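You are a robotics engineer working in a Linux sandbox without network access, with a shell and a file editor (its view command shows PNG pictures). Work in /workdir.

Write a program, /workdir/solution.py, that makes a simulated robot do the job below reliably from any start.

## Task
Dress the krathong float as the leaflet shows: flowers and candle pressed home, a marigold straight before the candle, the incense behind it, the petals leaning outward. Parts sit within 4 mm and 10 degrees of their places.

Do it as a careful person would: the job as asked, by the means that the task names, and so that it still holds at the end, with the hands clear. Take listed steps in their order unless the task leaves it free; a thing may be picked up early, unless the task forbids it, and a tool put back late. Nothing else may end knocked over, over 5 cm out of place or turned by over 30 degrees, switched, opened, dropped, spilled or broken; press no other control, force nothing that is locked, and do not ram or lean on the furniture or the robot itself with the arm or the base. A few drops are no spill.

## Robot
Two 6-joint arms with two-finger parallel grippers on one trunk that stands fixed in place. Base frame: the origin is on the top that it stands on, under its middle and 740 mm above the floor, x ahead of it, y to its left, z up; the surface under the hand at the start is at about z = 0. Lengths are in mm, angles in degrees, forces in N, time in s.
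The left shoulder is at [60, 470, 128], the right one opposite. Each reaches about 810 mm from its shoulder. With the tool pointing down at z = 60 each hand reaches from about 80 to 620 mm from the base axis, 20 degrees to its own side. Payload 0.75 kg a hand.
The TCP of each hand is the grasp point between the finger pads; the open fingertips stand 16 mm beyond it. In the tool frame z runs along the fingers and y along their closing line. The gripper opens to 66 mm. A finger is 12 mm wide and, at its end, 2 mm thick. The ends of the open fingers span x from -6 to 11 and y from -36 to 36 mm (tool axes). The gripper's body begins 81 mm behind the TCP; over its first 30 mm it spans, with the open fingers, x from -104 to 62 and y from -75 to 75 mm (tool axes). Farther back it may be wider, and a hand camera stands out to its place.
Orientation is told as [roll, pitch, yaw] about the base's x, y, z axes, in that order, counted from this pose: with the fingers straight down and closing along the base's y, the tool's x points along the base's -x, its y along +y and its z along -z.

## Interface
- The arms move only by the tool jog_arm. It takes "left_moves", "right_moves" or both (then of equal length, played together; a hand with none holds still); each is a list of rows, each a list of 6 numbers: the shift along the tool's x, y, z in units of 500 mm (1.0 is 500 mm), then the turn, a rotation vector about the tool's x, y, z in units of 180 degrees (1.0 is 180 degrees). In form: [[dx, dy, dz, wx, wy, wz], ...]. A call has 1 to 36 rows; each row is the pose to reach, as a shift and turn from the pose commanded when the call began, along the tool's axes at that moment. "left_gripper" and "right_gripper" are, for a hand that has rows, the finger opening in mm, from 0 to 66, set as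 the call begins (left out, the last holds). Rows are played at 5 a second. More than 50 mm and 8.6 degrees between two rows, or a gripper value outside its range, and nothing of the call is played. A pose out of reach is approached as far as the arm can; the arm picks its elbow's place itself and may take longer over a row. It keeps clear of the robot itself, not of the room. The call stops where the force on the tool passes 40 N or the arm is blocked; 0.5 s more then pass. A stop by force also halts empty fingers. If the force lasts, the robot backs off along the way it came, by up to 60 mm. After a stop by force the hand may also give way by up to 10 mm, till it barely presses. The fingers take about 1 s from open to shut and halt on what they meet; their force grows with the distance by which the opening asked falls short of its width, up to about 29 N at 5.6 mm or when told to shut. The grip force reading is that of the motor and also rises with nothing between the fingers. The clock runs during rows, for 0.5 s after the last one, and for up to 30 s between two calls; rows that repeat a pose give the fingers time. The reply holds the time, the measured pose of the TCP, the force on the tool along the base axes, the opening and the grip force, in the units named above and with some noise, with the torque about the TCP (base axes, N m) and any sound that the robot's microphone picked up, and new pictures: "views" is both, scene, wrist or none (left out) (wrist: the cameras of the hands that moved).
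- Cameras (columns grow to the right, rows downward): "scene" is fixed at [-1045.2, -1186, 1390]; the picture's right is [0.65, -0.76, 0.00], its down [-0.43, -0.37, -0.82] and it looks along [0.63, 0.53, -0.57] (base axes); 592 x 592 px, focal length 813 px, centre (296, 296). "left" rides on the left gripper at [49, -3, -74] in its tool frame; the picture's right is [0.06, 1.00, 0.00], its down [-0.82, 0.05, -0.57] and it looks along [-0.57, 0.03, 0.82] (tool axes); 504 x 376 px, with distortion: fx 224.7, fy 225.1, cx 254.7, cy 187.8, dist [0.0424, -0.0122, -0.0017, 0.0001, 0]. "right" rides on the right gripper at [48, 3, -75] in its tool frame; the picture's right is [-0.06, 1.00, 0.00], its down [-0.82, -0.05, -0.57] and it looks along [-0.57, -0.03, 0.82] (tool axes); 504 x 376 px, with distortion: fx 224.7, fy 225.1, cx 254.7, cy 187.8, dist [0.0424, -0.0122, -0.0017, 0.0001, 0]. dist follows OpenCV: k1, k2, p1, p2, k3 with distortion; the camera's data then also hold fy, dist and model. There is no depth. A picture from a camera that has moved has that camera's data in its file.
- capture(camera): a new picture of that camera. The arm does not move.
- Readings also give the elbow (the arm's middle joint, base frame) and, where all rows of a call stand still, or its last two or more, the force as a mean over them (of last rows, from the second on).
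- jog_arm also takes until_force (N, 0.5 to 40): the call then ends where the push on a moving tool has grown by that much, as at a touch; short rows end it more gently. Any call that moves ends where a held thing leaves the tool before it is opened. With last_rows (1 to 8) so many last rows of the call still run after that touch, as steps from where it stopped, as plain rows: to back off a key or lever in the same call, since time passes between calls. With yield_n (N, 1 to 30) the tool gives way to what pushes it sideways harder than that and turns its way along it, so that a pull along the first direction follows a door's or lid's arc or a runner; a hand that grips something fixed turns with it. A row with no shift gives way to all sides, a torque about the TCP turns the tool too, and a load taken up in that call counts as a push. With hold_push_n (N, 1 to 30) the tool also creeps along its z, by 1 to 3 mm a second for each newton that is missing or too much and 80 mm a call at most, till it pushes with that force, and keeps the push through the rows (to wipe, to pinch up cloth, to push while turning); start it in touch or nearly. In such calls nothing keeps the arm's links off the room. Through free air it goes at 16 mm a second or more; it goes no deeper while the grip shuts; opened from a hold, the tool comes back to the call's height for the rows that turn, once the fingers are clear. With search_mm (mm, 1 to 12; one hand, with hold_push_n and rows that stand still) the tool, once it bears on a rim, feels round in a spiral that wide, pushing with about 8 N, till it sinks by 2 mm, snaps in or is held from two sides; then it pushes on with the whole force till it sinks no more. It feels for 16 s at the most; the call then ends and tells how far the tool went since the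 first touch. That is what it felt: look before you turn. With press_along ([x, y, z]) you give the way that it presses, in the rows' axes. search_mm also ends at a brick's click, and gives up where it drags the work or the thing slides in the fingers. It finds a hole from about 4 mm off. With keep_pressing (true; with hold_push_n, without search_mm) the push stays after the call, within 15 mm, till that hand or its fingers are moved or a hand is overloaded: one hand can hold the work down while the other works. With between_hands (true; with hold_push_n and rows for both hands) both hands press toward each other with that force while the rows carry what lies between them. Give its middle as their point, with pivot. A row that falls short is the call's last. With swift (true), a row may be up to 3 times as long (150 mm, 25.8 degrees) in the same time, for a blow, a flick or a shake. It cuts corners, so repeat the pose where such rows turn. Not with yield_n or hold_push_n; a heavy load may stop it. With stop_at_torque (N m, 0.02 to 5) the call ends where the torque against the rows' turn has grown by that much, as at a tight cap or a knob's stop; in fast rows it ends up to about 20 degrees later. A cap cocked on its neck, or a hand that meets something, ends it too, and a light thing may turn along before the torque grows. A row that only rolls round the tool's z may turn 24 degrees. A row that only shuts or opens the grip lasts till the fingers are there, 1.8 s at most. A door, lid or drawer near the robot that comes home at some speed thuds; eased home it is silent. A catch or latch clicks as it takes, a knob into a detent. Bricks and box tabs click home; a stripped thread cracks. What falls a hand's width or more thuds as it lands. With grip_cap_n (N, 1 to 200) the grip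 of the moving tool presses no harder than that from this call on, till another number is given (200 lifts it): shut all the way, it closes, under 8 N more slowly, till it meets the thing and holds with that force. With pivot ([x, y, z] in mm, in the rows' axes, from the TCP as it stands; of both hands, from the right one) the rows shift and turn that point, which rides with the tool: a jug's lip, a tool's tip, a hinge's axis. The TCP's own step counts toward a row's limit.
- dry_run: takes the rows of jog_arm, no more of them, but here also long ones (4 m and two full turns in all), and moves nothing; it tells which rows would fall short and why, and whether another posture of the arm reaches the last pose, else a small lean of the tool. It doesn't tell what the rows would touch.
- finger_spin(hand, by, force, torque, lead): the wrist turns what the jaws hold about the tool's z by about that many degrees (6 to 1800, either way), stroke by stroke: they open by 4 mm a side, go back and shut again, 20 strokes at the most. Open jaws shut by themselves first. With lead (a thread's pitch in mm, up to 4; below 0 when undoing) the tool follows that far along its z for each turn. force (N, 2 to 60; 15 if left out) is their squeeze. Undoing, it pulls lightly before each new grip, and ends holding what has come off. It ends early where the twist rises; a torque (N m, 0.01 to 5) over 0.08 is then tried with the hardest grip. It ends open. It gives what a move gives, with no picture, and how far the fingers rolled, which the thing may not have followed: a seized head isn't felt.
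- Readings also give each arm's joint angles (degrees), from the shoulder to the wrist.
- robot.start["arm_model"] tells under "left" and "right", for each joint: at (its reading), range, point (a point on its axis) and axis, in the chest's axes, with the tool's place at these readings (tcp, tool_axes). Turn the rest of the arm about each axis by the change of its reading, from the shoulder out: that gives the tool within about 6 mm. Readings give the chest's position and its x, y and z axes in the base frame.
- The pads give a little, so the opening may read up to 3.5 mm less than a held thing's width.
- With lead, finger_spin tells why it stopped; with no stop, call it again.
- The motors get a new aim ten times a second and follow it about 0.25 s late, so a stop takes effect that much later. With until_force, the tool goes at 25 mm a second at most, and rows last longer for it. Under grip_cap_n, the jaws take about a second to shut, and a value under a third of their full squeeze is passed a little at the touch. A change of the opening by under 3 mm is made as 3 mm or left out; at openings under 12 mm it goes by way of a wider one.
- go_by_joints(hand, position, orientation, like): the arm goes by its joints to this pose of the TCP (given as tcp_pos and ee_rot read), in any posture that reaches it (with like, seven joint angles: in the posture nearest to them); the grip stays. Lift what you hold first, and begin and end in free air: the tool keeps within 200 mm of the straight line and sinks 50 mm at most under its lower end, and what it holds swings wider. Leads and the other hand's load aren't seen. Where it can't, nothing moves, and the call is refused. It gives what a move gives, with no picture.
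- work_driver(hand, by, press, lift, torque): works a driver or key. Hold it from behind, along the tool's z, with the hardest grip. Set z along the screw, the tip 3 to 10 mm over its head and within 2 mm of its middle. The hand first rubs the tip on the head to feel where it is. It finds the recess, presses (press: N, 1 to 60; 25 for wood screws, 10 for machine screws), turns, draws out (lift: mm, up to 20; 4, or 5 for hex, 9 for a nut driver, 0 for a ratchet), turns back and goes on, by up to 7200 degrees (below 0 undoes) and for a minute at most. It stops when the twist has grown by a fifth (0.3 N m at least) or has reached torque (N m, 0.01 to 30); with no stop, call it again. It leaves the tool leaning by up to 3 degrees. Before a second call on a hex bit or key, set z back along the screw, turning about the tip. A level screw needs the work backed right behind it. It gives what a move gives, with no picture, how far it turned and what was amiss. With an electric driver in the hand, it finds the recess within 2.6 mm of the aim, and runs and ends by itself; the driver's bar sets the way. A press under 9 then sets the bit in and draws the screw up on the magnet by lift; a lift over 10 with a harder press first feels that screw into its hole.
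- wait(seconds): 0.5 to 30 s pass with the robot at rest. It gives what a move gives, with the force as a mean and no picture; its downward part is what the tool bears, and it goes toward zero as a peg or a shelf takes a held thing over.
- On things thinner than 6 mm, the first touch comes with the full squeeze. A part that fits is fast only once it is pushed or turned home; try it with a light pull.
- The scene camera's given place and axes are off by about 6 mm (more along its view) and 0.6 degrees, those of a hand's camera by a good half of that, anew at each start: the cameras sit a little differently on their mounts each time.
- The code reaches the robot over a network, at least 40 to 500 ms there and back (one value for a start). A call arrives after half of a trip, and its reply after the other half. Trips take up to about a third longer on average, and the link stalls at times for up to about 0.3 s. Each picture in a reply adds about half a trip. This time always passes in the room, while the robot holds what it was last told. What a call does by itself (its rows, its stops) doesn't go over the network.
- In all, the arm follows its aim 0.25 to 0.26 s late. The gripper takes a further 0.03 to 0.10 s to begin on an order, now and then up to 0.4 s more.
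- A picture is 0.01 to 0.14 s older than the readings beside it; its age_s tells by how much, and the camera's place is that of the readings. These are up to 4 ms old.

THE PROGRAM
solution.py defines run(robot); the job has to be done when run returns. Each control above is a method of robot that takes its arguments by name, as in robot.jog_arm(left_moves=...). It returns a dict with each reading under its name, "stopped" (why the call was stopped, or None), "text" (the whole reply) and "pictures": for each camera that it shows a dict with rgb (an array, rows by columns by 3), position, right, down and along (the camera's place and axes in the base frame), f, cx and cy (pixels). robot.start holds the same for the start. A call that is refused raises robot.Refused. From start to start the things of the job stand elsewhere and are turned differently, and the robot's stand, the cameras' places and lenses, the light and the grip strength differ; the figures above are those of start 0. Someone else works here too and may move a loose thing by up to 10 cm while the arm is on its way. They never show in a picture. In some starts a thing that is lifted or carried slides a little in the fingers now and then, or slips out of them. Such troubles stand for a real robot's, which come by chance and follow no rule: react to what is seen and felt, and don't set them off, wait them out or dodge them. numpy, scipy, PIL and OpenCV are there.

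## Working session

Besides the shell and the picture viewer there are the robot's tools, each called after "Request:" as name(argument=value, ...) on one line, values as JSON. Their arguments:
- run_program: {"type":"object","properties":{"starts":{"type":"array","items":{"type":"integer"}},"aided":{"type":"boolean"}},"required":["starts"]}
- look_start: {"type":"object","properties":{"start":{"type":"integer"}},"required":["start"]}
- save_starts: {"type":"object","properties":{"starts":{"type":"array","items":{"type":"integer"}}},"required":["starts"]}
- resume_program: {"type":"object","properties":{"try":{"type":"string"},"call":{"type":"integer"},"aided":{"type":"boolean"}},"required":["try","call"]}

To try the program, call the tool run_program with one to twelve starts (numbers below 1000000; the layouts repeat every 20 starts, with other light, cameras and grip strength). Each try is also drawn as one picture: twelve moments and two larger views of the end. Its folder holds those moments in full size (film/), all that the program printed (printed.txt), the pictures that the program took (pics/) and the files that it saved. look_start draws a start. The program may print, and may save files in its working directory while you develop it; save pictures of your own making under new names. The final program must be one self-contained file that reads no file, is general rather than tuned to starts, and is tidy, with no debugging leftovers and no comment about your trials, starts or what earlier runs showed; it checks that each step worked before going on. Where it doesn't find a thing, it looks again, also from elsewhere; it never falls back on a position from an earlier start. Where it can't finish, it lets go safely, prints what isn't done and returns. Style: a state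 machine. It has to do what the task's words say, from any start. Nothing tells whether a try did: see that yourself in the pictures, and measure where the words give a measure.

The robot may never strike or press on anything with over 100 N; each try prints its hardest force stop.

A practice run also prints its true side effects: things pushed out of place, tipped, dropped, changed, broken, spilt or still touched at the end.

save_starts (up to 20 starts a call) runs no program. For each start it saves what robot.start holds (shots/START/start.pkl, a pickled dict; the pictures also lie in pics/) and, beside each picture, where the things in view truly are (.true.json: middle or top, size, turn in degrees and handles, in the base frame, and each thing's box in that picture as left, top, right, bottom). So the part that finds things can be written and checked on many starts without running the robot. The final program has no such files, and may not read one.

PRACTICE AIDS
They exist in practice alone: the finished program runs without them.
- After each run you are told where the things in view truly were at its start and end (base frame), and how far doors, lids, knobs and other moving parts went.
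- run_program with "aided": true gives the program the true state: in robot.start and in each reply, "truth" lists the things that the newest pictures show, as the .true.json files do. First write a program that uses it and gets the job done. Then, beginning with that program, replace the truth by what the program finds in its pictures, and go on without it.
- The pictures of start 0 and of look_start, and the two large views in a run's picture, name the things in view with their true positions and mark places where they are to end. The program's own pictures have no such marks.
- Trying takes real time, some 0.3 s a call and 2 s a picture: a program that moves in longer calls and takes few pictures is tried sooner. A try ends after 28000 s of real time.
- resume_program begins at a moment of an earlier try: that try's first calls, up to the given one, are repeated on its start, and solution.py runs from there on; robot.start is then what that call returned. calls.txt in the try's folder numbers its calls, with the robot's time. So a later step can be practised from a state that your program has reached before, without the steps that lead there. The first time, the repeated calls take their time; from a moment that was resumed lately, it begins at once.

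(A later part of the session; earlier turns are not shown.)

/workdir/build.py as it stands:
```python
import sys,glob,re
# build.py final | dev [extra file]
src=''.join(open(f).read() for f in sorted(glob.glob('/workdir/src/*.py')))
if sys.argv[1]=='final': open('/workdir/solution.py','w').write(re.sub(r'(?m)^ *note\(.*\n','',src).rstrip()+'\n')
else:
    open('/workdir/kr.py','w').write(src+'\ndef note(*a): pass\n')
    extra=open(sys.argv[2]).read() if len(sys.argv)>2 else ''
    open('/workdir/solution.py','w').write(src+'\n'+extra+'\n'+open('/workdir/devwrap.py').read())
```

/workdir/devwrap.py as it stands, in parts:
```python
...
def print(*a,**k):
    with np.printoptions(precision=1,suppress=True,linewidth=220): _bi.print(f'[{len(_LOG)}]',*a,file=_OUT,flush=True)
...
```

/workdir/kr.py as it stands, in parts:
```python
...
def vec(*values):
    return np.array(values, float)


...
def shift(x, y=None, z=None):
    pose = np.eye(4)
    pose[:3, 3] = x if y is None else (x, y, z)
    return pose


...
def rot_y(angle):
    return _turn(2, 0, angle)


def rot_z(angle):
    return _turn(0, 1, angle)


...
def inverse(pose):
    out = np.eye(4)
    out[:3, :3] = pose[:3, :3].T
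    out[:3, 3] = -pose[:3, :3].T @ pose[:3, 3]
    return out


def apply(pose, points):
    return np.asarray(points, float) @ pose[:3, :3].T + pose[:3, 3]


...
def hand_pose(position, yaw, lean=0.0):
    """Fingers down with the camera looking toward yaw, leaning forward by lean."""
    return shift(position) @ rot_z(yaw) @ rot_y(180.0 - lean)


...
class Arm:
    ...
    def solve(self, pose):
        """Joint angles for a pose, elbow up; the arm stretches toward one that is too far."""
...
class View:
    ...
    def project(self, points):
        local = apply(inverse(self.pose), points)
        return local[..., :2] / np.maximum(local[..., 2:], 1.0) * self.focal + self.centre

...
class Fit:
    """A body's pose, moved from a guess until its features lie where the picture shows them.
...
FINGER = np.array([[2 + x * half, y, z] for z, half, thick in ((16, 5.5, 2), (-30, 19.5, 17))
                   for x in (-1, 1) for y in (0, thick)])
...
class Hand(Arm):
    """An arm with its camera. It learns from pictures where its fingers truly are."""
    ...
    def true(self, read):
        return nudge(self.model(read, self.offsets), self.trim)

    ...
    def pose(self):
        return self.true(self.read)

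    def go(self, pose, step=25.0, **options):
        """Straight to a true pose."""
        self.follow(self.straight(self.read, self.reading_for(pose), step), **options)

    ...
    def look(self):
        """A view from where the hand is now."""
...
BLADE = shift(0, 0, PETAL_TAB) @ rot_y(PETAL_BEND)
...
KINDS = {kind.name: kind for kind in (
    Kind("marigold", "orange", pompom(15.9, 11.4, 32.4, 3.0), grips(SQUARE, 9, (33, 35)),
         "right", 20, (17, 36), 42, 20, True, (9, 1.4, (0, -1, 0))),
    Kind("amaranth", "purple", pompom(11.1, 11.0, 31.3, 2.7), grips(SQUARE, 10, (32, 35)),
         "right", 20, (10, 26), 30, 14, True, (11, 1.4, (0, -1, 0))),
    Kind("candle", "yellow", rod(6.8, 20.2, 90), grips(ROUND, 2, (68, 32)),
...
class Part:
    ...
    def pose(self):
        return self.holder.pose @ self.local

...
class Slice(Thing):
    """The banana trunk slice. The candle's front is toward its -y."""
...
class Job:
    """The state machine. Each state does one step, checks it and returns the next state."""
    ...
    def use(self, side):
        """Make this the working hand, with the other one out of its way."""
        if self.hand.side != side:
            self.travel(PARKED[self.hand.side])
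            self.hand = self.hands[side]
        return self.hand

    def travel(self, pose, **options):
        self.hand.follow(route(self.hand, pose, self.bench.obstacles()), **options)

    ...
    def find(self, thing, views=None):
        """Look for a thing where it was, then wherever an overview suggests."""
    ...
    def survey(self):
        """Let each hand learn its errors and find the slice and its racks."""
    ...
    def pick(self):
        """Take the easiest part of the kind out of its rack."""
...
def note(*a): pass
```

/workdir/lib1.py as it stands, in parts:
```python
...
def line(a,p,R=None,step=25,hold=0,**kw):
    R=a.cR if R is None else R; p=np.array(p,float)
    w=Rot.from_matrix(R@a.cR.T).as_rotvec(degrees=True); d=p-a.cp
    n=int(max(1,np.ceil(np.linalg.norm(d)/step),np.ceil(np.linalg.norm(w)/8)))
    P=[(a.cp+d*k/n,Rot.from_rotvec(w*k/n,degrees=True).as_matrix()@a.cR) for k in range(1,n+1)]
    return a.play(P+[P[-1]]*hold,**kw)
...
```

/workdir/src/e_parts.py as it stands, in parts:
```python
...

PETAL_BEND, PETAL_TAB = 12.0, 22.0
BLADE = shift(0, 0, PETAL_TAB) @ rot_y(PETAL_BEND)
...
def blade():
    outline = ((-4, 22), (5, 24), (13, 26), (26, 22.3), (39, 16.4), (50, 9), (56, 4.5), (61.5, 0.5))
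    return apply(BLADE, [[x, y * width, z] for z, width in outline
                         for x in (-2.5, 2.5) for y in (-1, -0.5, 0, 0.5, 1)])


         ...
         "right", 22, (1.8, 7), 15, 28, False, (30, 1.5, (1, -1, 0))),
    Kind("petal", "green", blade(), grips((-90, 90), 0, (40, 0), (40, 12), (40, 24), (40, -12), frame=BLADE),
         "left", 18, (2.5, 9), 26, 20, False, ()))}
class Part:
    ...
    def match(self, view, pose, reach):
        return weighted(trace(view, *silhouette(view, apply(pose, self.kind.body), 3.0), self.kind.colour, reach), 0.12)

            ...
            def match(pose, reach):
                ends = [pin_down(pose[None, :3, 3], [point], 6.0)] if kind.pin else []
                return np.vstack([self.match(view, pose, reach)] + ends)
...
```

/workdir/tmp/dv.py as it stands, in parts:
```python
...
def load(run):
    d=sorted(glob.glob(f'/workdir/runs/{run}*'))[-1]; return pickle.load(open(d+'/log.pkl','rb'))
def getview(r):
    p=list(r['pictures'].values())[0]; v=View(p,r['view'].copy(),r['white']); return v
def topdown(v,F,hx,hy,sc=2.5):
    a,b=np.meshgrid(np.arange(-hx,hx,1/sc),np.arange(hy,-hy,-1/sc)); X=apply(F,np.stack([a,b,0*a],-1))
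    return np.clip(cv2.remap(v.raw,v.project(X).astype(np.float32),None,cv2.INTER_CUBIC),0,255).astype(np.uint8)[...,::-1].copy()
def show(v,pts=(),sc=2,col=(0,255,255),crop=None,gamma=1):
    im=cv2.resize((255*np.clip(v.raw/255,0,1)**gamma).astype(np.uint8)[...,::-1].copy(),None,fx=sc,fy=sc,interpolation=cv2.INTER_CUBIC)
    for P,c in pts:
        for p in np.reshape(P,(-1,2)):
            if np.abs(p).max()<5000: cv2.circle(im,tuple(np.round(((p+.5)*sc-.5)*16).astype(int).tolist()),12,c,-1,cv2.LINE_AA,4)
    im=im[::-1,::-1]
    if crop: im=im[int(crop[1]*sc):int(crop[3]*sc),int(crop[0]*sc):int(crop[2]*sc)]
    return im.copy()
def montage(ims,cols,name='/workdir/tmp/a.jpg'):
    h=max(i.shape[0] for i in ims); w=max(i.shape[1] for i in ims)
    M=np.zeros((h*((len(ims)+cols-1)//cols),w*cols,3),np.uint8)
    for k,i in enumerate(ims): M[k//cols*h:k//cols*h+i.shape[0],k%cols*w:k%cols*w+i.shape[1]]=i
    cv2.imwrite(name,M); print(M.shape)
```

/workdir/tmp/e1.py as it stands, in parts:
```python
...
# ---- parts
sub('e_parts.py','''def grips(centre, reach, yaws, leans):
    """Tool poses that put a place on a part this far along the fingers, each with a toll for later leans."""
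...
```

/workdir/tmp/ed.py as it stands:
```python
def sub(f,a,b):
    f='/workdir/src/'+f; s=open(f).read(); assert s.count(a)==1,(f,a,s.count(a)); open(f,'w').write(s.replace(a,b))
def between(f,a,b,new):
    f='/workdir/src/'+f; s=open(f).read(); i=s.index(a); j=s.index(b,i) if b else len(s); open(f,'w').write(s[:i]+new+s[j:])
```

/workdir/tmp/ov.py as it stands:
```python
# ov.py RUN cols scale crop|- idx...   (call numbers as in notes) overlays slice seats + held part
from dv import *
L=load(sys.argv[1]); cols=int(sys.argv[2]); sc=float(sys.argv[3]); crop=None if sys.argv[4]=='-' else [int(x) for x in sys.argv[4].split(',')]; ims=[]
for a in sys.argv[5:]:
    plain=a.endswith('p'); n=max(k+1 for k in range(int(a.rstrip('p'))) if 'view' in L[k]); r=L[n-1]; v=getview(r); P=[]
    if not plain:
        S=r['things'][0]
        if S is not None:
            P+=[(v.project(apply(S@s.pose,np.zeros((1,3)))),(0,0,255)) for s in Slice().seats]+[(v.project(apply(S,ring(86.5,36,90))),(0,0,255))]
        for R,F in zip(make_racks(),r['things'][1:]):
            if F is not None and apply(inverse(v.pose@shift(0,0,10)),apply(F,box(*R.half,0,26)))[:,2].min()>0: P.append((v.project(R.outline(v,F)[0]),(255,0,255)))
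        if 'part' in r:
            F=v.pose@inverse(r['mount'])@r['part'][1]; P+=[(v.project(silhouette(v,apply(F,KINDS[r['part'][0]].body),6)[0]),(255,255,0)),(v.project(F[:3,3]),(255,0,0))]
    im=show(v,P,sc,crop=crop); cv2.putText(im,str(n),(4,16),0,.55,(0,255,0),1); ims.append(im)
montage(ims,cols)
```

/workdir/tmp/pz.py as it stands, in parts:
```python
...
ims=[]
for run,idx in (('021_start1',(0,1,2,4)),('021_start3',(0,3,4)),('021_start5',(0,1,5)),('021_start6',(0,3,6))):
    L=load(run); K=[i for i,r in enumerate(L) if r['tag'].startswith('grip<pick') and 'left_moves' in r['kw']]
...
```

```bash
cd /workdir/tmp && python - <<'E'
import json,pickle
from dv import *
for s in (0,19):
  for t in json.load(open(f'/workdir/shots/{s}/pics/000_left.true.json'))['things']:
    if 'petal' in t['name'] : print(s,t)
for run in ('013_start19','014_start0'):
    L=load(run); print(run,len(L),[(i+1,r['tag'][:14]) for i,r in enumerate(L) if r['pictures']][:14], [k for k in L[5]][-12:])
E
```

```text
0 {'name': 'folded leaf petal', 'centre': [256.0, 346.0, 28.0], 'size': [52.0, 19.0, 84.0], 'yaw': 93.0, 'tilt': 79, 'foot_top_z': [11.0, 46.0], 'box': [466, -7, 514, 44]}
0 {'name': 'folded leaf petal', 'centre': [244.0, 240.0, 50.0], 'size': [52.0, 19.0, 84.0], 'yaw': -90.0, 'tilt': 3, 'foot_top_z': [8.0, 92.0]}
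0 {'name': 'folded leaf petal', 'centre': [302.0, 330.0, 50.0], 'size': [52.0, 19.0, 84.0], 'yaw': -90.0, 'tilt': 3, 'foot_top_z': [8.0, 92.0], 'box': [425, 40, 509, 60]}
0 {'name': 'folded leaf petal', 'centre': [302.0, 240.0, 50.0], 'size': [52.0, 19.0, 84.0], 'yaw': -90.0, 'tilt': 3, 'foot_top_z': [8.0, 92.0], 'box': [352, 29, 416, 53]}
0 {'name': 'folded leaf petal', 'centre': [360.0, 330.0, 50.0], 'size': [52.0, 19.0, 84.0], 'yaw': -90.0, 'tilt': 3, 'foot_top_z': [8.0, 92.0], 'box': [400, 100, 467, 112]}
0 {'name': 'folded leaf petal', 'centre': [360.0, 240.0, 50.0], 'size': [52.0, 19.0, 84.0], 'yaw': -90.0, 'tilt': 3, 'foot_top_z': [8.0, 92.0], 'box': [335, 95, 389, 105]}
0 {'name': 'folded leaf petal', 'centre': [418.0, 330.0, 50.0], 'size': [52.0, 19.0, 84.0], 'yaw': -90.0, 'tilt': 3, 'foot_top_z': [7.0, 92.0], 'box': [381, 141, 435, 158]}
0 {'name': 'folded leaf petal', 'centre': [418.0, 240.0, 50.0], 'size': [52.0, 19.0, 84.0], 'yaw': -90.0, 'tilt': 3, 'foot_top_z': [7.0, 92.0], 'box': [323, 137, 365, 146]}
19 {'name': 'folded leaf petal', 'centre': [244.0, 347.0, 50.0], 'size': [52.0, 19.0, 84.0], 'yaw': -69.0, 'tilt': 3, 'foot_top_z': [8.0, 92.0]}
19 {'name': 'folded leaf petal', 'centre': [276.0, 263.0, 50.0], 'size': [52.0, 19.0, 84.0], 'yaw': -69.0, 'tilt': 3, 'foot_top_z': [8.0, 92.0], 'box': [319, -6, 376, 32]}
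19 {'name': 'folded leaf petal', 'centre': [298.0, 368.0, 50.0], 'size': [52.0, 19.0, 84.0], 'yaw': -69.0, 'tilt': 3, 'foot_top_z': [8.0, 92.0], 'box': [399, 17, 468, 48]}
19 {'name': 'folded leaf petal', 'centre': [330.0, 284.0, 50.0], 'size': [52.0, 19.0, 84.0], 'yaw': -69.0, 'tilt': 3, 'foot_top_z': [8.0, 92.0], 'box': [328, 57, 379, 82]}
19 {'name': 'folded leaf petal', 'centre': [352.0, 389.0, 50.0], 'size': [52.0, 19.0, 84.0], 'yaw': -69.0, 'tilt': 3, 'foot_top_z': [8.0, 92.0], 'box': [398, 71, 459, 95]}
19 {'name': 'folded leaf petal', 'centre': [384.0, 305.0, 50.0], 'size': [52.0, 19.0, 84.0], 'yaw': -69.0, 'tilt': 3, 'foot_top_z': [8.0, 92.0], 'box': [335, 101, 380, 122]}
19 {'name': 'folded leaf petal', 'centre': [411.0, 397.0, 28.0], 'size': [52.0, 19.0, 84.0], 'yaw': -68.0, 'tilt': 79, 'foot_top_z': [11.0, 46.0], 'box': [390, 93, 429, 145]}
19 {'name': 'folded leaf petal', 'centre': [438.0, 326.0, 50.0], 'size': [52.0, 19.0, 84.0], 'yaw': -69.0, 'tilt': 3, 'foot_top_z': [7.0, 92.0], 'box': [342, 136, 382, 157]}
013_start19 54 [(3, 'over'), (5, 'over'), (7, 'cal'), (9, 'cal'), (11, 'cal'), (13, 'cal'), (15, 'check'), (17, 'petals'), (19, 'petals'), (21, 'petals'), (23, 'petals'), (25, 'petal1'), (27, 'petal1'), (30, 'pole')] ['right_finger_force', 'right_joint angles', 'right_elbow', "left joints allow a turn about the tool's z of", 'chest position', 'chest axes', 'truth', 'pictures', 'call', 'kw', 'tag', 'cpu']
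014_start0 58 [(3, 'over'), (5, 'over'), (7, 'cal'), (9, 'cal'), (11, 'cal'), (13, 'cal'), (15, 'check'), (17, 'petals'), (19, 'petals'), (21, 'petals'), (23, 'petals'), (25, 'petal1'), (27, 'petal1'), (30, 'pole')] ['right_finger_force', 'right_joint angles', 'right_elbow', "left joints allow a turn about the tool's z of", 'chest position', 'chest axes', 'truth', 'pictures', 'call', 'kw', 'tag', 'cpu']
```

```bash
cd /workdir/tmp && python - <<'E'
from dv import *
ims=[]
for run in ('013_start19','014_start0'):
    L=load(run)
    for n in (19,21,23,25,27):
        p=list(L[n-1]['pictures'].values())[0]; im=p['rgb'][::-1,::-1,::-1].copy(); cv2.putText(im,f'{run} {n}',(4,16),0,.55,(0,255,0),1); ims.append(cv2.resize(im,None,fx=.6,fy=.6,interpolation=cv2.INTER_AREA))
montage(ims,5)
E
```

```text
(452, 1510, 3)
```

View /workdir/tmp/a.jpg

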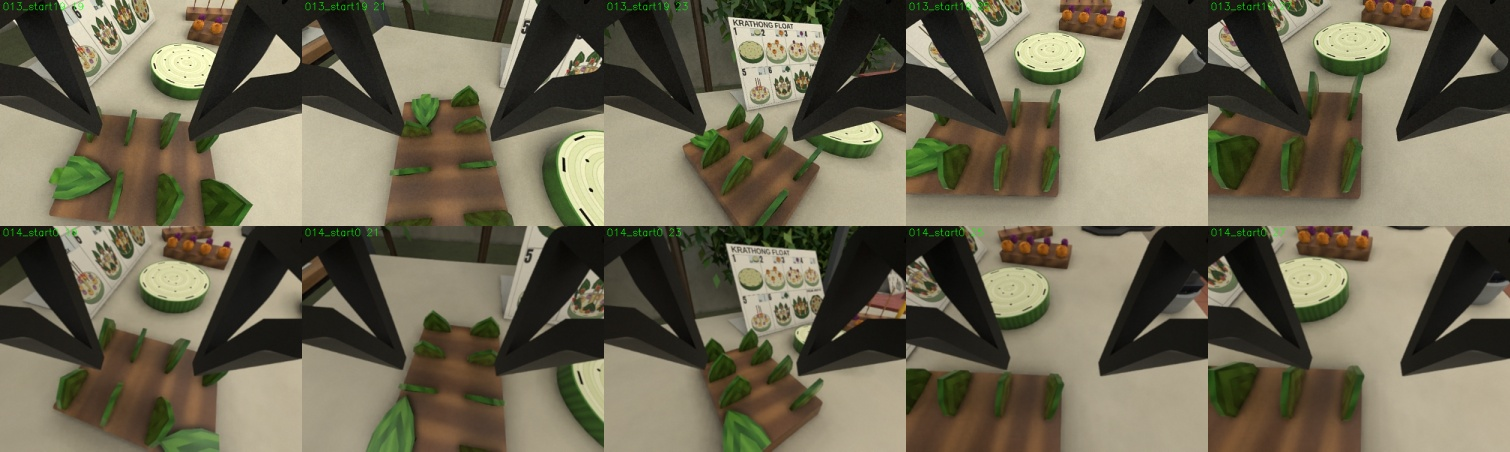

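```bash
cd /workdir && cat > tmp/exp_show.py <<'E'
def run(robot):
    job=Job(robot); job.survey(); job.kind=KINDS['petal']; L=job.use('left'); R=job.hands['right']; job.find(job.slice)
    for _ in range(3):
        if job.pick()==job.carry: break
    L.look()
    def held(roll):
        return shift(290,150,200)@rot_z(-90)@rot_y(95)@rot_z(roll)
    job.travel(hand_pose(vec(290,200,230),-90,20))
    L.go(held(0),15)
    R.go(hand_pose(vec(290,-100,290),0,0))
    for roll in (0,-90,0,90):
        L.go(held(roll),15); L.look(); note('held',roll,L.joints,L.part.pose[:3,3])
        for dx,lean in ((0,0),(25,0)):
            R.go(hand_pose(vec(300+dx,75,250),0,lean),15); R.look()
        R.go(hand_pose(vec(300,0,290),0,0),15)
E
python build.py dev tmp/exp_show.py && cd tmp && python - <<'E'
from dv import *
import pickle
class Rb: start=pickle.load(open('/workdir/shots/10/start.pkl','rb'))
L=Hand(Rb,'left'); R=Hand(Rb,'right')
for roll in (0,-90,90): print(L.solve(shift(290,150,200)@rot_z(-90)@rot_y(95)@rot_z(roll)))
print(L.solve(hand_pose(vec(290,200,230),-90,20)),R.solve(hand_pose(vec(325,75,250),0,0)))
E
```

```text
[ -27.8   -2.2  137.4 -106.9   67.1  137.4]
[ -27.8   -2.2  137.4 -106.9   67.1   47.4]
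[ -27.8   -2.2  137.4 -106.9   67.1 -132.6]
[-41.3 -10.1 103.2 -15.5  74.   51.3] [ 64.1  50.7  11.3  -0.  118.   64.1]
```

```bash
cd /workdir && sed -i 's/shift(290,150,200)@rot_z(-90)/shift(290,50,165)@rot_z(-90)/; s/hand_pose(vec(300+dx,75,250),0,lean)/hand_pose(vec(300+dx,-15,215),0,lean)/; s/vec(300,0,290)/vec(300,-110,250)/; s/vec(290,-100,290)/vec(290,-150,260)/; s/vec(290,200,230)/vec(290,90,230)/' tmp/exp_show.py && python build.py dev tmp/exp_show.py && cd tmp && python - <<'E'
from dv import *
import pickle
class Rb: start=pickle.load(open('/workdir/shots/10/start.pkl','rb'))
L=Hand(Rb,'left'); R=Hand(Rb,'right')
for roll in (0,-90,90): print(L.solve(shift(290,50,165)@rot_z(-90)@rot_y(95)@rot_z(roll)))
print(L.solve(hand_pose(vec(290,90,230),-90,20)),R.solve(hand_pose(vec(325,-15,215),0,0)),R.solve(hand_pose(vec(300,-110,250),0,0)))
E
```

```text
[ -43.9   12.2  126.8 -122.8   58.7  146.4]
[ -43.9   12.2  126.8 -122.8   58.7   56.4]
[ -43.9   12.2  126.8 -122.8   58.7 -123.6]
[-53.6   5.3  85.4 -12.2  73.4  38.3] [ 59.8  41.8  28.1  -0.  110.1  59.8] [56.3 15.2 65.7 -0.  99.2 56.3]
```

Request:
run_program(starts=[19], aided=true)

```text
start 19: the program ran to its end; ended at 95 s after 56 calls; force stops 0; side effects: none; picture: runs/025_start19/film.png
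truly, at the start (base frame, mm): banana trunk slice middle [360.0, 90.0, 18.0], turned -121.0 degrees; folded leaf petal middle [244.0, 347.0, 50.0], turned -69.0 degrees; folded leaf petal middle [276.0, 263.0, 50.0], turned -69.0 degrees; folded leaf petal middle [298.0, 368.0, 50.0], turned -69.0 degrees; folded leaf petal middle [330.0, 284.0, 50.0], turned -69.0 degrees; folded leaf petal middle [352.0, 389.0, 50.0], turned -69.0 degrees; folded leaf petal middle [384.0, 305.0, 50.0], turned -69.0 degrees; folded leaf petal middle [411.0, 397.0, 28.0], turned -68.0 degrees; folded leaf petal middle [438.0, 326.0, 50.0], turned -69.0 degrees; incense stick middle [350.0, -291.0, 74.0], turned -71.0 degrees; incense stick middle [397.0, -275.0, 74.0], turned -71.0 degrees; marigold flower middle [223.0, -119.0, 28.0], turned -87.0 degrees; globe amaranth flower middle [226.0, -174.0, 27.0], turned -87.0 degrees; marigold flower middle [277.0, -116.0, 28.0], turned -87.0 degrees; globe amaranth flower middle [280.0, -171.0, 27.0], turned -87.0 degrees; marigold flower middle [332.0, -113.0, 28.0], turned -87.0 degrees
truly, at the end (base frame, mm): banana trunk slice middle [360.0, 90.0, 18.0], turned -121.0 degrees; folded leaf petal middle [244.0, 347.0, 50.0], turned -69.0 degrees; folded leaf petal middle [298.0, 368.0, 50.0], turned -69.0 degrees; folded leaf petal middle [352.0, 389.0, 50.0], turned -69.0 degrees; folded leaf petal middle [384.0, 305.0, 50.0], turned -69.0 degrees; folded leaf petal middle [411.0, 397.0, 28.0], turned -68.0 degrees; incense stick middle [350.0, -291.0, 74.0], turned -71.0 degrees; incense stick middle [397.0, -275.0, 74.0], turned -71.0 degrees; incense stick middle [445.0, -259.0, 74.0], turned -71.0 degrees; marigold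 flower middle [223.0, -119.0, 28.0], turned -87.0 degrees; globe amaranth flower middle [226.0, -174.0, 27.0], turned -87.0 degrees; marigold flower middle [277.0, -116.0, 28.0], turned -87.0 degrees; globe amaranth flower middle [280.0, -171.0, 27.0], turned -87.0 degrees; marigold flower middle [332.0, -113.0, 28.0], turned -87.0 degrees; globe amaranth flower middle [335.0, -168.0, 27.0], turned -87.0 degrees; marigold flower middle [387.0, -110.0, 28.0], turned -87.0 degrees
<run_path>.Trouble: the petal is not in the fingers
```

```bash
cd /workdir/tmp && tail -22 ../runs/025_start19/notes.txt | cut -c1-200; python ov.py 025 2 1.3 - 50 51p
```

```text
[48] rack not tracked
[50] agree 48 49 0 97 106
[50] petal rack [349.  351.3] 22.9 trim [ 0.9 -0.1 -0.4] n 97 doubt [1.31, 1.55, 1.08, 0.39, 0.35, 0.3]
[50] petal pick cost 3.09 [412.2 426.8   8. ] [ -18.6    3.5  120.2   23.1   55.5 -146.2] 61.33
[52] agree 11 11 0 82 91
[52] agree 13 13 0 86 94
[52] agree 15 15 0 90 100
[52] petal rack [344.6 351.7] 22.2 trim [ 0.6  0.6 -0.1] n 90 doubt [1.08, 0.86, 1.04, 0.43, 0.57, 0.38]
[52] moved [-3.5 -0.3  0.  -0.   0.  -0.7] shown 0.35
[55] creep [ 1.5  1.3 -1.1] left over [-0.9  0.1  0.5]
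[56] width 0.0 [ 1.  -0.1 -0.6  0.8  0.4 -1.2]
[56] Traceback (most recent call last):
  File "solution.py", line 1552, in run
    try: _run(rec)
         ~~~~^^^^^
  File "solution.py", line 1507, in run
    if job.pick()==job.carry: break
       ~~~~~~~~^^
  File "solution.py", line 1395, in pick
    raise Trouble(f"the {kind.name} is not in the fingers")
<run_path>.Trouble: the petal is not in the fingers

(489, 1310, 3)
```

View /workdir/tmp/a.jpg

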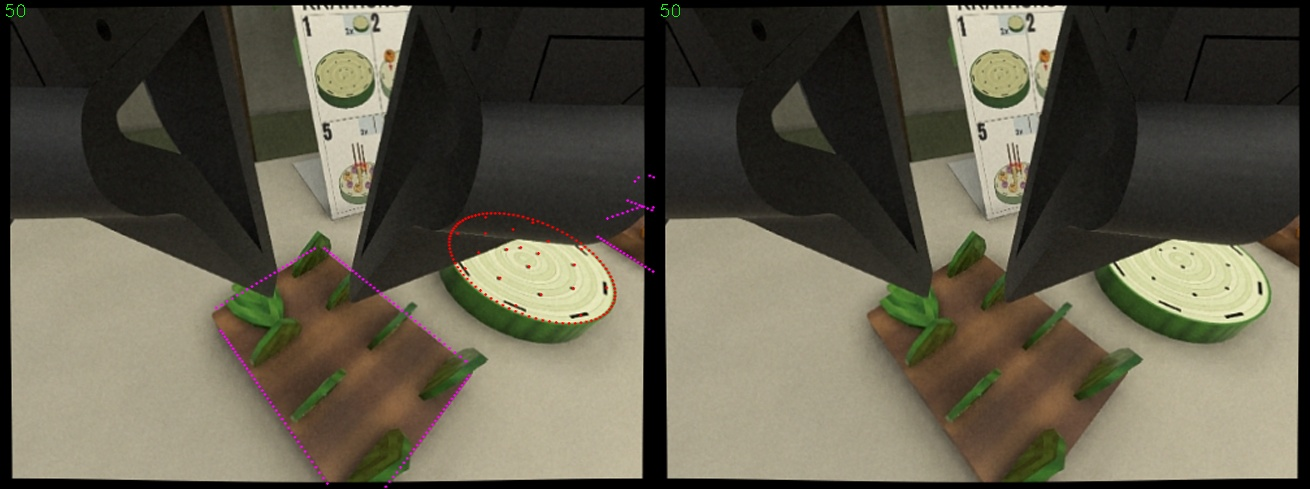

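Request:
run_program(starts=[9], aided=true)

```text
start 9: the program ran to its end; ended at 141 s after 84 calls; force stops 0; side effects: krathong petal is still touched; picture: runs/026_start9/film.png
truly, at the start (base frame, mm): banana trunk slice middle [207.0, 30.0, 18.0], turned 23.0 degrees; folded leaf petal middle [186.0, 245.0, 50.0], turned -101.0 degrees; folded leaf petal middle [260.0, 323.0, 50.0], turned -101.0 degrees; folded leaf petal middle [243.0, 234.0, 50.0], turned -101.0 degrees; folded leaf petal middle [317.0, 312.0, 50.0], turned -101.0 degrees; folded leaf petal middle [300.0, 224.0, 50.0], turned -101.0 degrees; folded leaf petal middle [374.0, 302.0, 50.0], turned -101.0 degrees; folded leaf petal middle [357.0, 213.0, 50.0], turned -101.0 degrees; incense stick middle [201.0, -312.0, 74.0], turned -91.0 degrees; incense stick middle [251.0, -313.0, 74.0], turned -91.0 degrees; incense stick middle [301.0, -313.0, 74.0], turned -91.0 degrees; marigold flower middle [179.0, -183.0, 28.0], turned -74.0 degrees; globe amaranth flower middle [194.0, -236.0, 27.0], turned -74.0 degrees; marigold flower middle [232.0, -168.0, 28.0], turned -74.0 degrees; globe amaranth flower middle [247.0, -221.0, 27.0], turned -74.0 degrees; marigold flower middle [285.0, -153.0, 28.0], turned -74.0 degrees
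truly, at the end (base frame, mm): banana trunk slice middle [207.0, 30.0, 18.0], turned 23.0 degrees; folded leaf petal middle [187.0, 246.0, 50.0], turned -101.0 degrees; folded leaf petal middle [261.0, 323.0, 50.0], turned -101.0 degrees; folded leaf petal middle [244.0, 235.0, 50.0], turned -101.0 degrees; folded leaf petal middle [318.0, 312.0, 50.0], turned -101.0 degrees; folded leaf petal middle [301.0, 224.0, 50.0], turned -101.0 degrees; folded leaf petal middle [289.0, 21.0, 170.0], turned -158.0 degrees; folded leaf petal middle [358.0, 213.0, 50.0], turned -101.0 degrees; incense stick middle [201.0, -312.0, 74.0], turned -91.0 degrees; incense stick middle [251.0, -313.0, 74.0], turned -91.0 degrees; incense stick middle [301.0, -313.0, 74.0], turned -91.0 degrees; marigold flower middle [179.0, -183.0, 28.0], turned -74.0 degrees; globe amaranth flower middle [194.0, -236.0, 27.0], turned -74.0 degrees; marigold flower middle [232.0, -168.0, 28.0], turned -74.0 degrees; globe amaranth flower middle [247.0, -221.0, 27.0], turned -74.0 degrees; marigold flower middle [285.0, -153.0, 28.0], turned -74.0 degrees
[71] held 0 [ -44.2   11.7  126.8 -125.7   58.8  144.3] [279.7  -2.3 135.6]
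[79] held 90 [ -44.1   11.7  126.5 -127.1   58.8 -123.9] [314.8  -4.9 161.5]
```

```bash
cd /workdir/tmp && python - <<'E'
from dv import *
L=load('026'); idx=[i+1 for i,r in enumerate(L) if r['pictures'] and i>50]; print([(n,list(L[n-1]['pictures'])) for n in idx])
ims=[]
for n in idx:
    r=L[n-1]
    if 'right' in r['pictures']:
        im=show(getview(r),[],1,gamma=.8,crop=(100,100,420,376)); cv2.putText(im,str(n),(4,16),0,.55,(0,255,0),1); ims.append(im)
montage(ims,4)
E
```

```text
[(52, ['left']), (57, ['left']), (59, ['right']), (61, ['right']), (64, ['left']), (66, ['right']), (68, ['right']), (71, ['left']), (73, ['right']), (75, ['right']), (79, ['left']), (81, ['right']), (83, ['right'])]
(552, 1280, 3)
```

View /workdir/tmp/a.jpg

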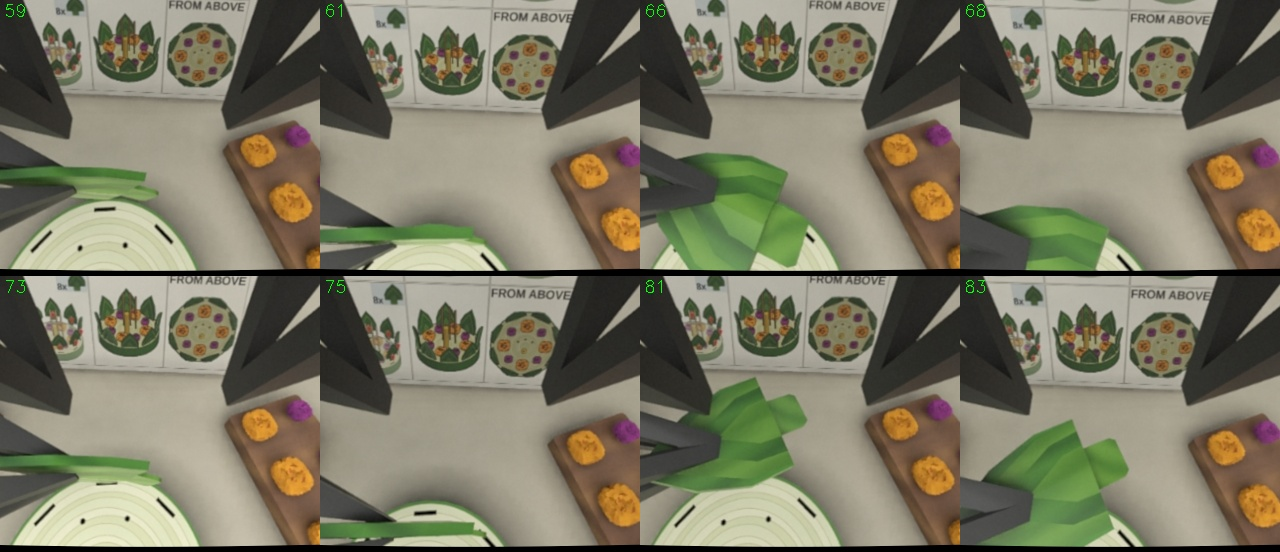

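```bash
cd /workdir/tmp && python - <<'E'
from dv import *
L=load('026'); ims=[]
for n,m in ((66,64),(81,79),(83,79)):
    r=L[m-1]; F=r['view']@inverse(r['mount'])@r['part'][1]@BLADE@rot_y(-90)@rot_z(90)
    v=getview(L[n-1]); print(v.pose[:3,3],F[:3,3],F[:3,2])
    im=topdown(v,F@shift(0,0,0),42,50,6); im=(255*(im/255)**.8).astype(np.uint8)
    for k in range(-40,41,10): cv2.line(im,(int((k+42)*6),0),(int((k+42)*6),8),(0,0,255),1)
    for k in range(-40,41,10): cv2.line(im,(0,int((k+50)*6)),(8,int((k+50)*6)),(0,0,255),1)
    ims.append(im)
montage(ims,3)
E
```

```text
[255.1 -12.5 285.6] [273.7  15.1 161.4] [-0.   0.1 -1. ]
[255.9 -10.7 284.8] [306.1  14.4 167.4] [-0.  -0.1  1. ]
[279.9 -12.7 288.3] [306.1  14.4 167.4] [-0.  -0.1  1. ]
(600, 1512, 3)
```

View /workdir/tmp/a.jpg

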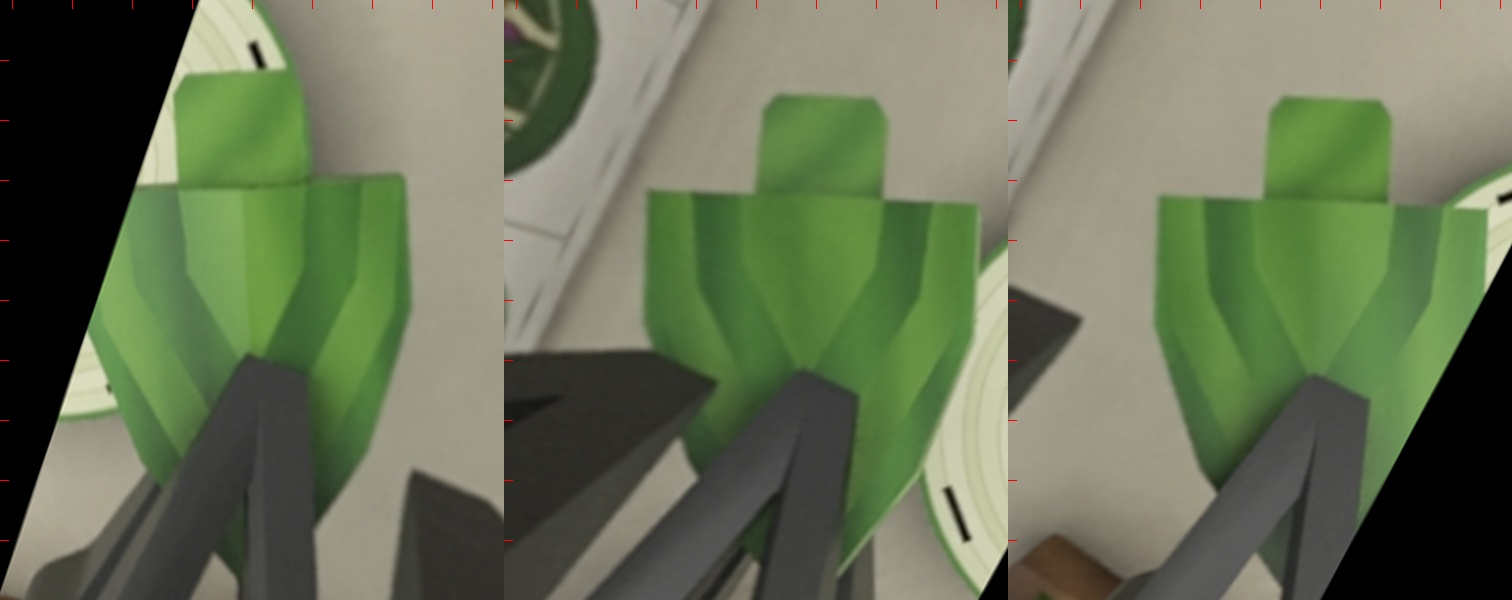

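```bash
cd /workdir/tmp && python - <<'E'
from dv import *
L=load('026'); ims=[]
for n,c in ((59,(60,250,280,320)),(73,(60,255,280,325)),(61,(60,305,280,375)),(75,(60,306,280,376))):
    im=show(getview(L[n-1]),[],3.4,gamma=.8,crop=c); cv2.putText(im,str(n),(4,16),0,.55,(0,255,0),1); ims.append(im)
montage(ims,2)
print([r['left_width'] for r in L[52:60] if 'left_width' in r])
E
```

```text
(476, 1496, 3)
[4.7, 4.7, 4.7, 4.7, 4.7, 4.7]
```

View /workdir/tmp/a.jpg

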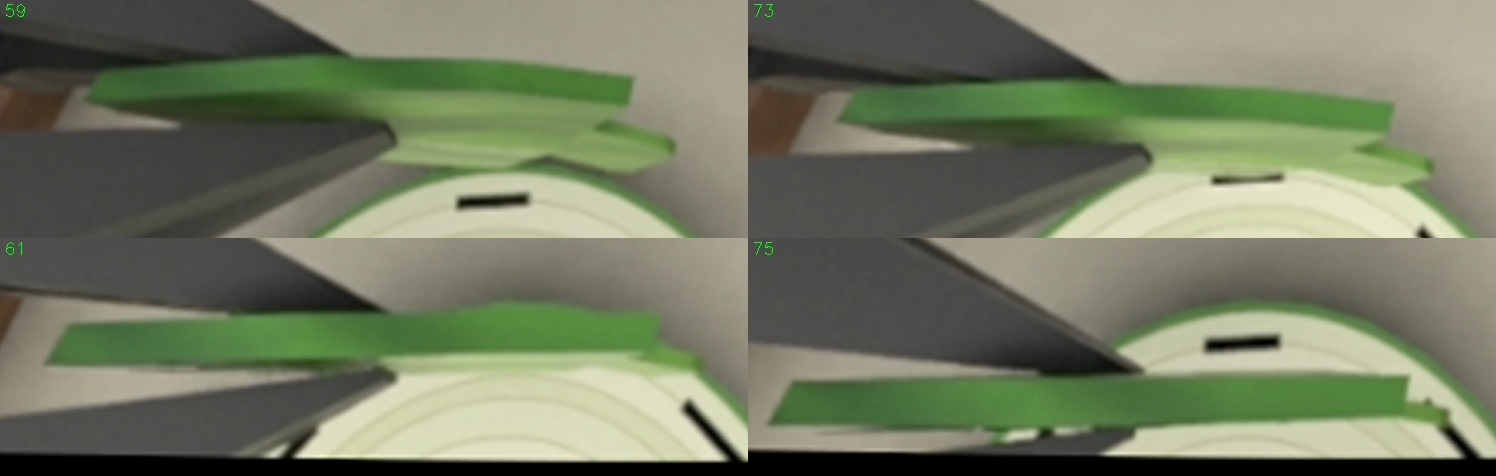

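```bash
cd /workdir
cd tmp && python - <<'E'
from ed import *
sub('e_parts.py','PETAL_BEND, PETAL_TAB = 12.0, 22.0','PETAL_BEND, PETAL_TAB = 12.0, 18.0')
sub('e_parts.py','''    outline = ((-4, 22), (5, 24), (13, 26), (26, 22.3), (39, 16.4), (50, 9), (56, 4.5), (61.5, 0.5))
''','''    outline = ((0, 26), (10, 26), (21, 26), (32.5, 22), (44, 18), (55.5, 9.5), (67, 1))
''')
sub('e_parts.py','(40, 0), (40, 12), (40, 24), (40, -12), frame=BLADE','(44, 0), (44, 12), (44, 24), (44, -12), frame=BLADE')
E
cd .. && python build.py dev && cd tmp && cat > ps.py <<'E'
# seated petals seen by own camera: overlay of the model at the seat
from dv import *
ims=[]
for run in ('021_start5','021_start6'):
    L=load(run)
    for i,r in enumerate(L):
        if 'part' in r and r['part'][0]=='petal' and r['tag'].startswith('sink'):
            v=getview(r); S=Slice(); S.pose=r['things'][0]
            for s,f in zip(S.seats,r['filled']): s.filled=f
            H=v.pose@inverse(r['mount']); S.seats[r['seat']].filled=True
            v.cover=[apply(H,(FINGER+vec(0,r['width']/2,0))*vec(1,s,1)) for s in (-1,1)]
            fit=Fit(v,S.pose,lambda p,re:S.match(v,p,re),vec(3,3,1,.4,.4,1.5),(6,3,2),shift(H[:3,3]))
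            F=fit.pose@S.seats[r['seat']].home
            P=[(v.project(apply(F@BLADE,[[x,y*w,z] for x in(-2.5,2.5) for y in (-1,1) for z,w in ((0,26),(21,26),(44,18),(67,1))])),(255,0,0))]
            im=show(v,P,4,crop=(237,135,265,315),gamma=.75); cv2.putText(im,f'{run[-1]}:{i+1}',(2,14),0,.5,(0,255,255),1); ims.append(im)
montage(ims[:13],13)
E
python ps.py
```

```text
(720, 1456, 3)
```

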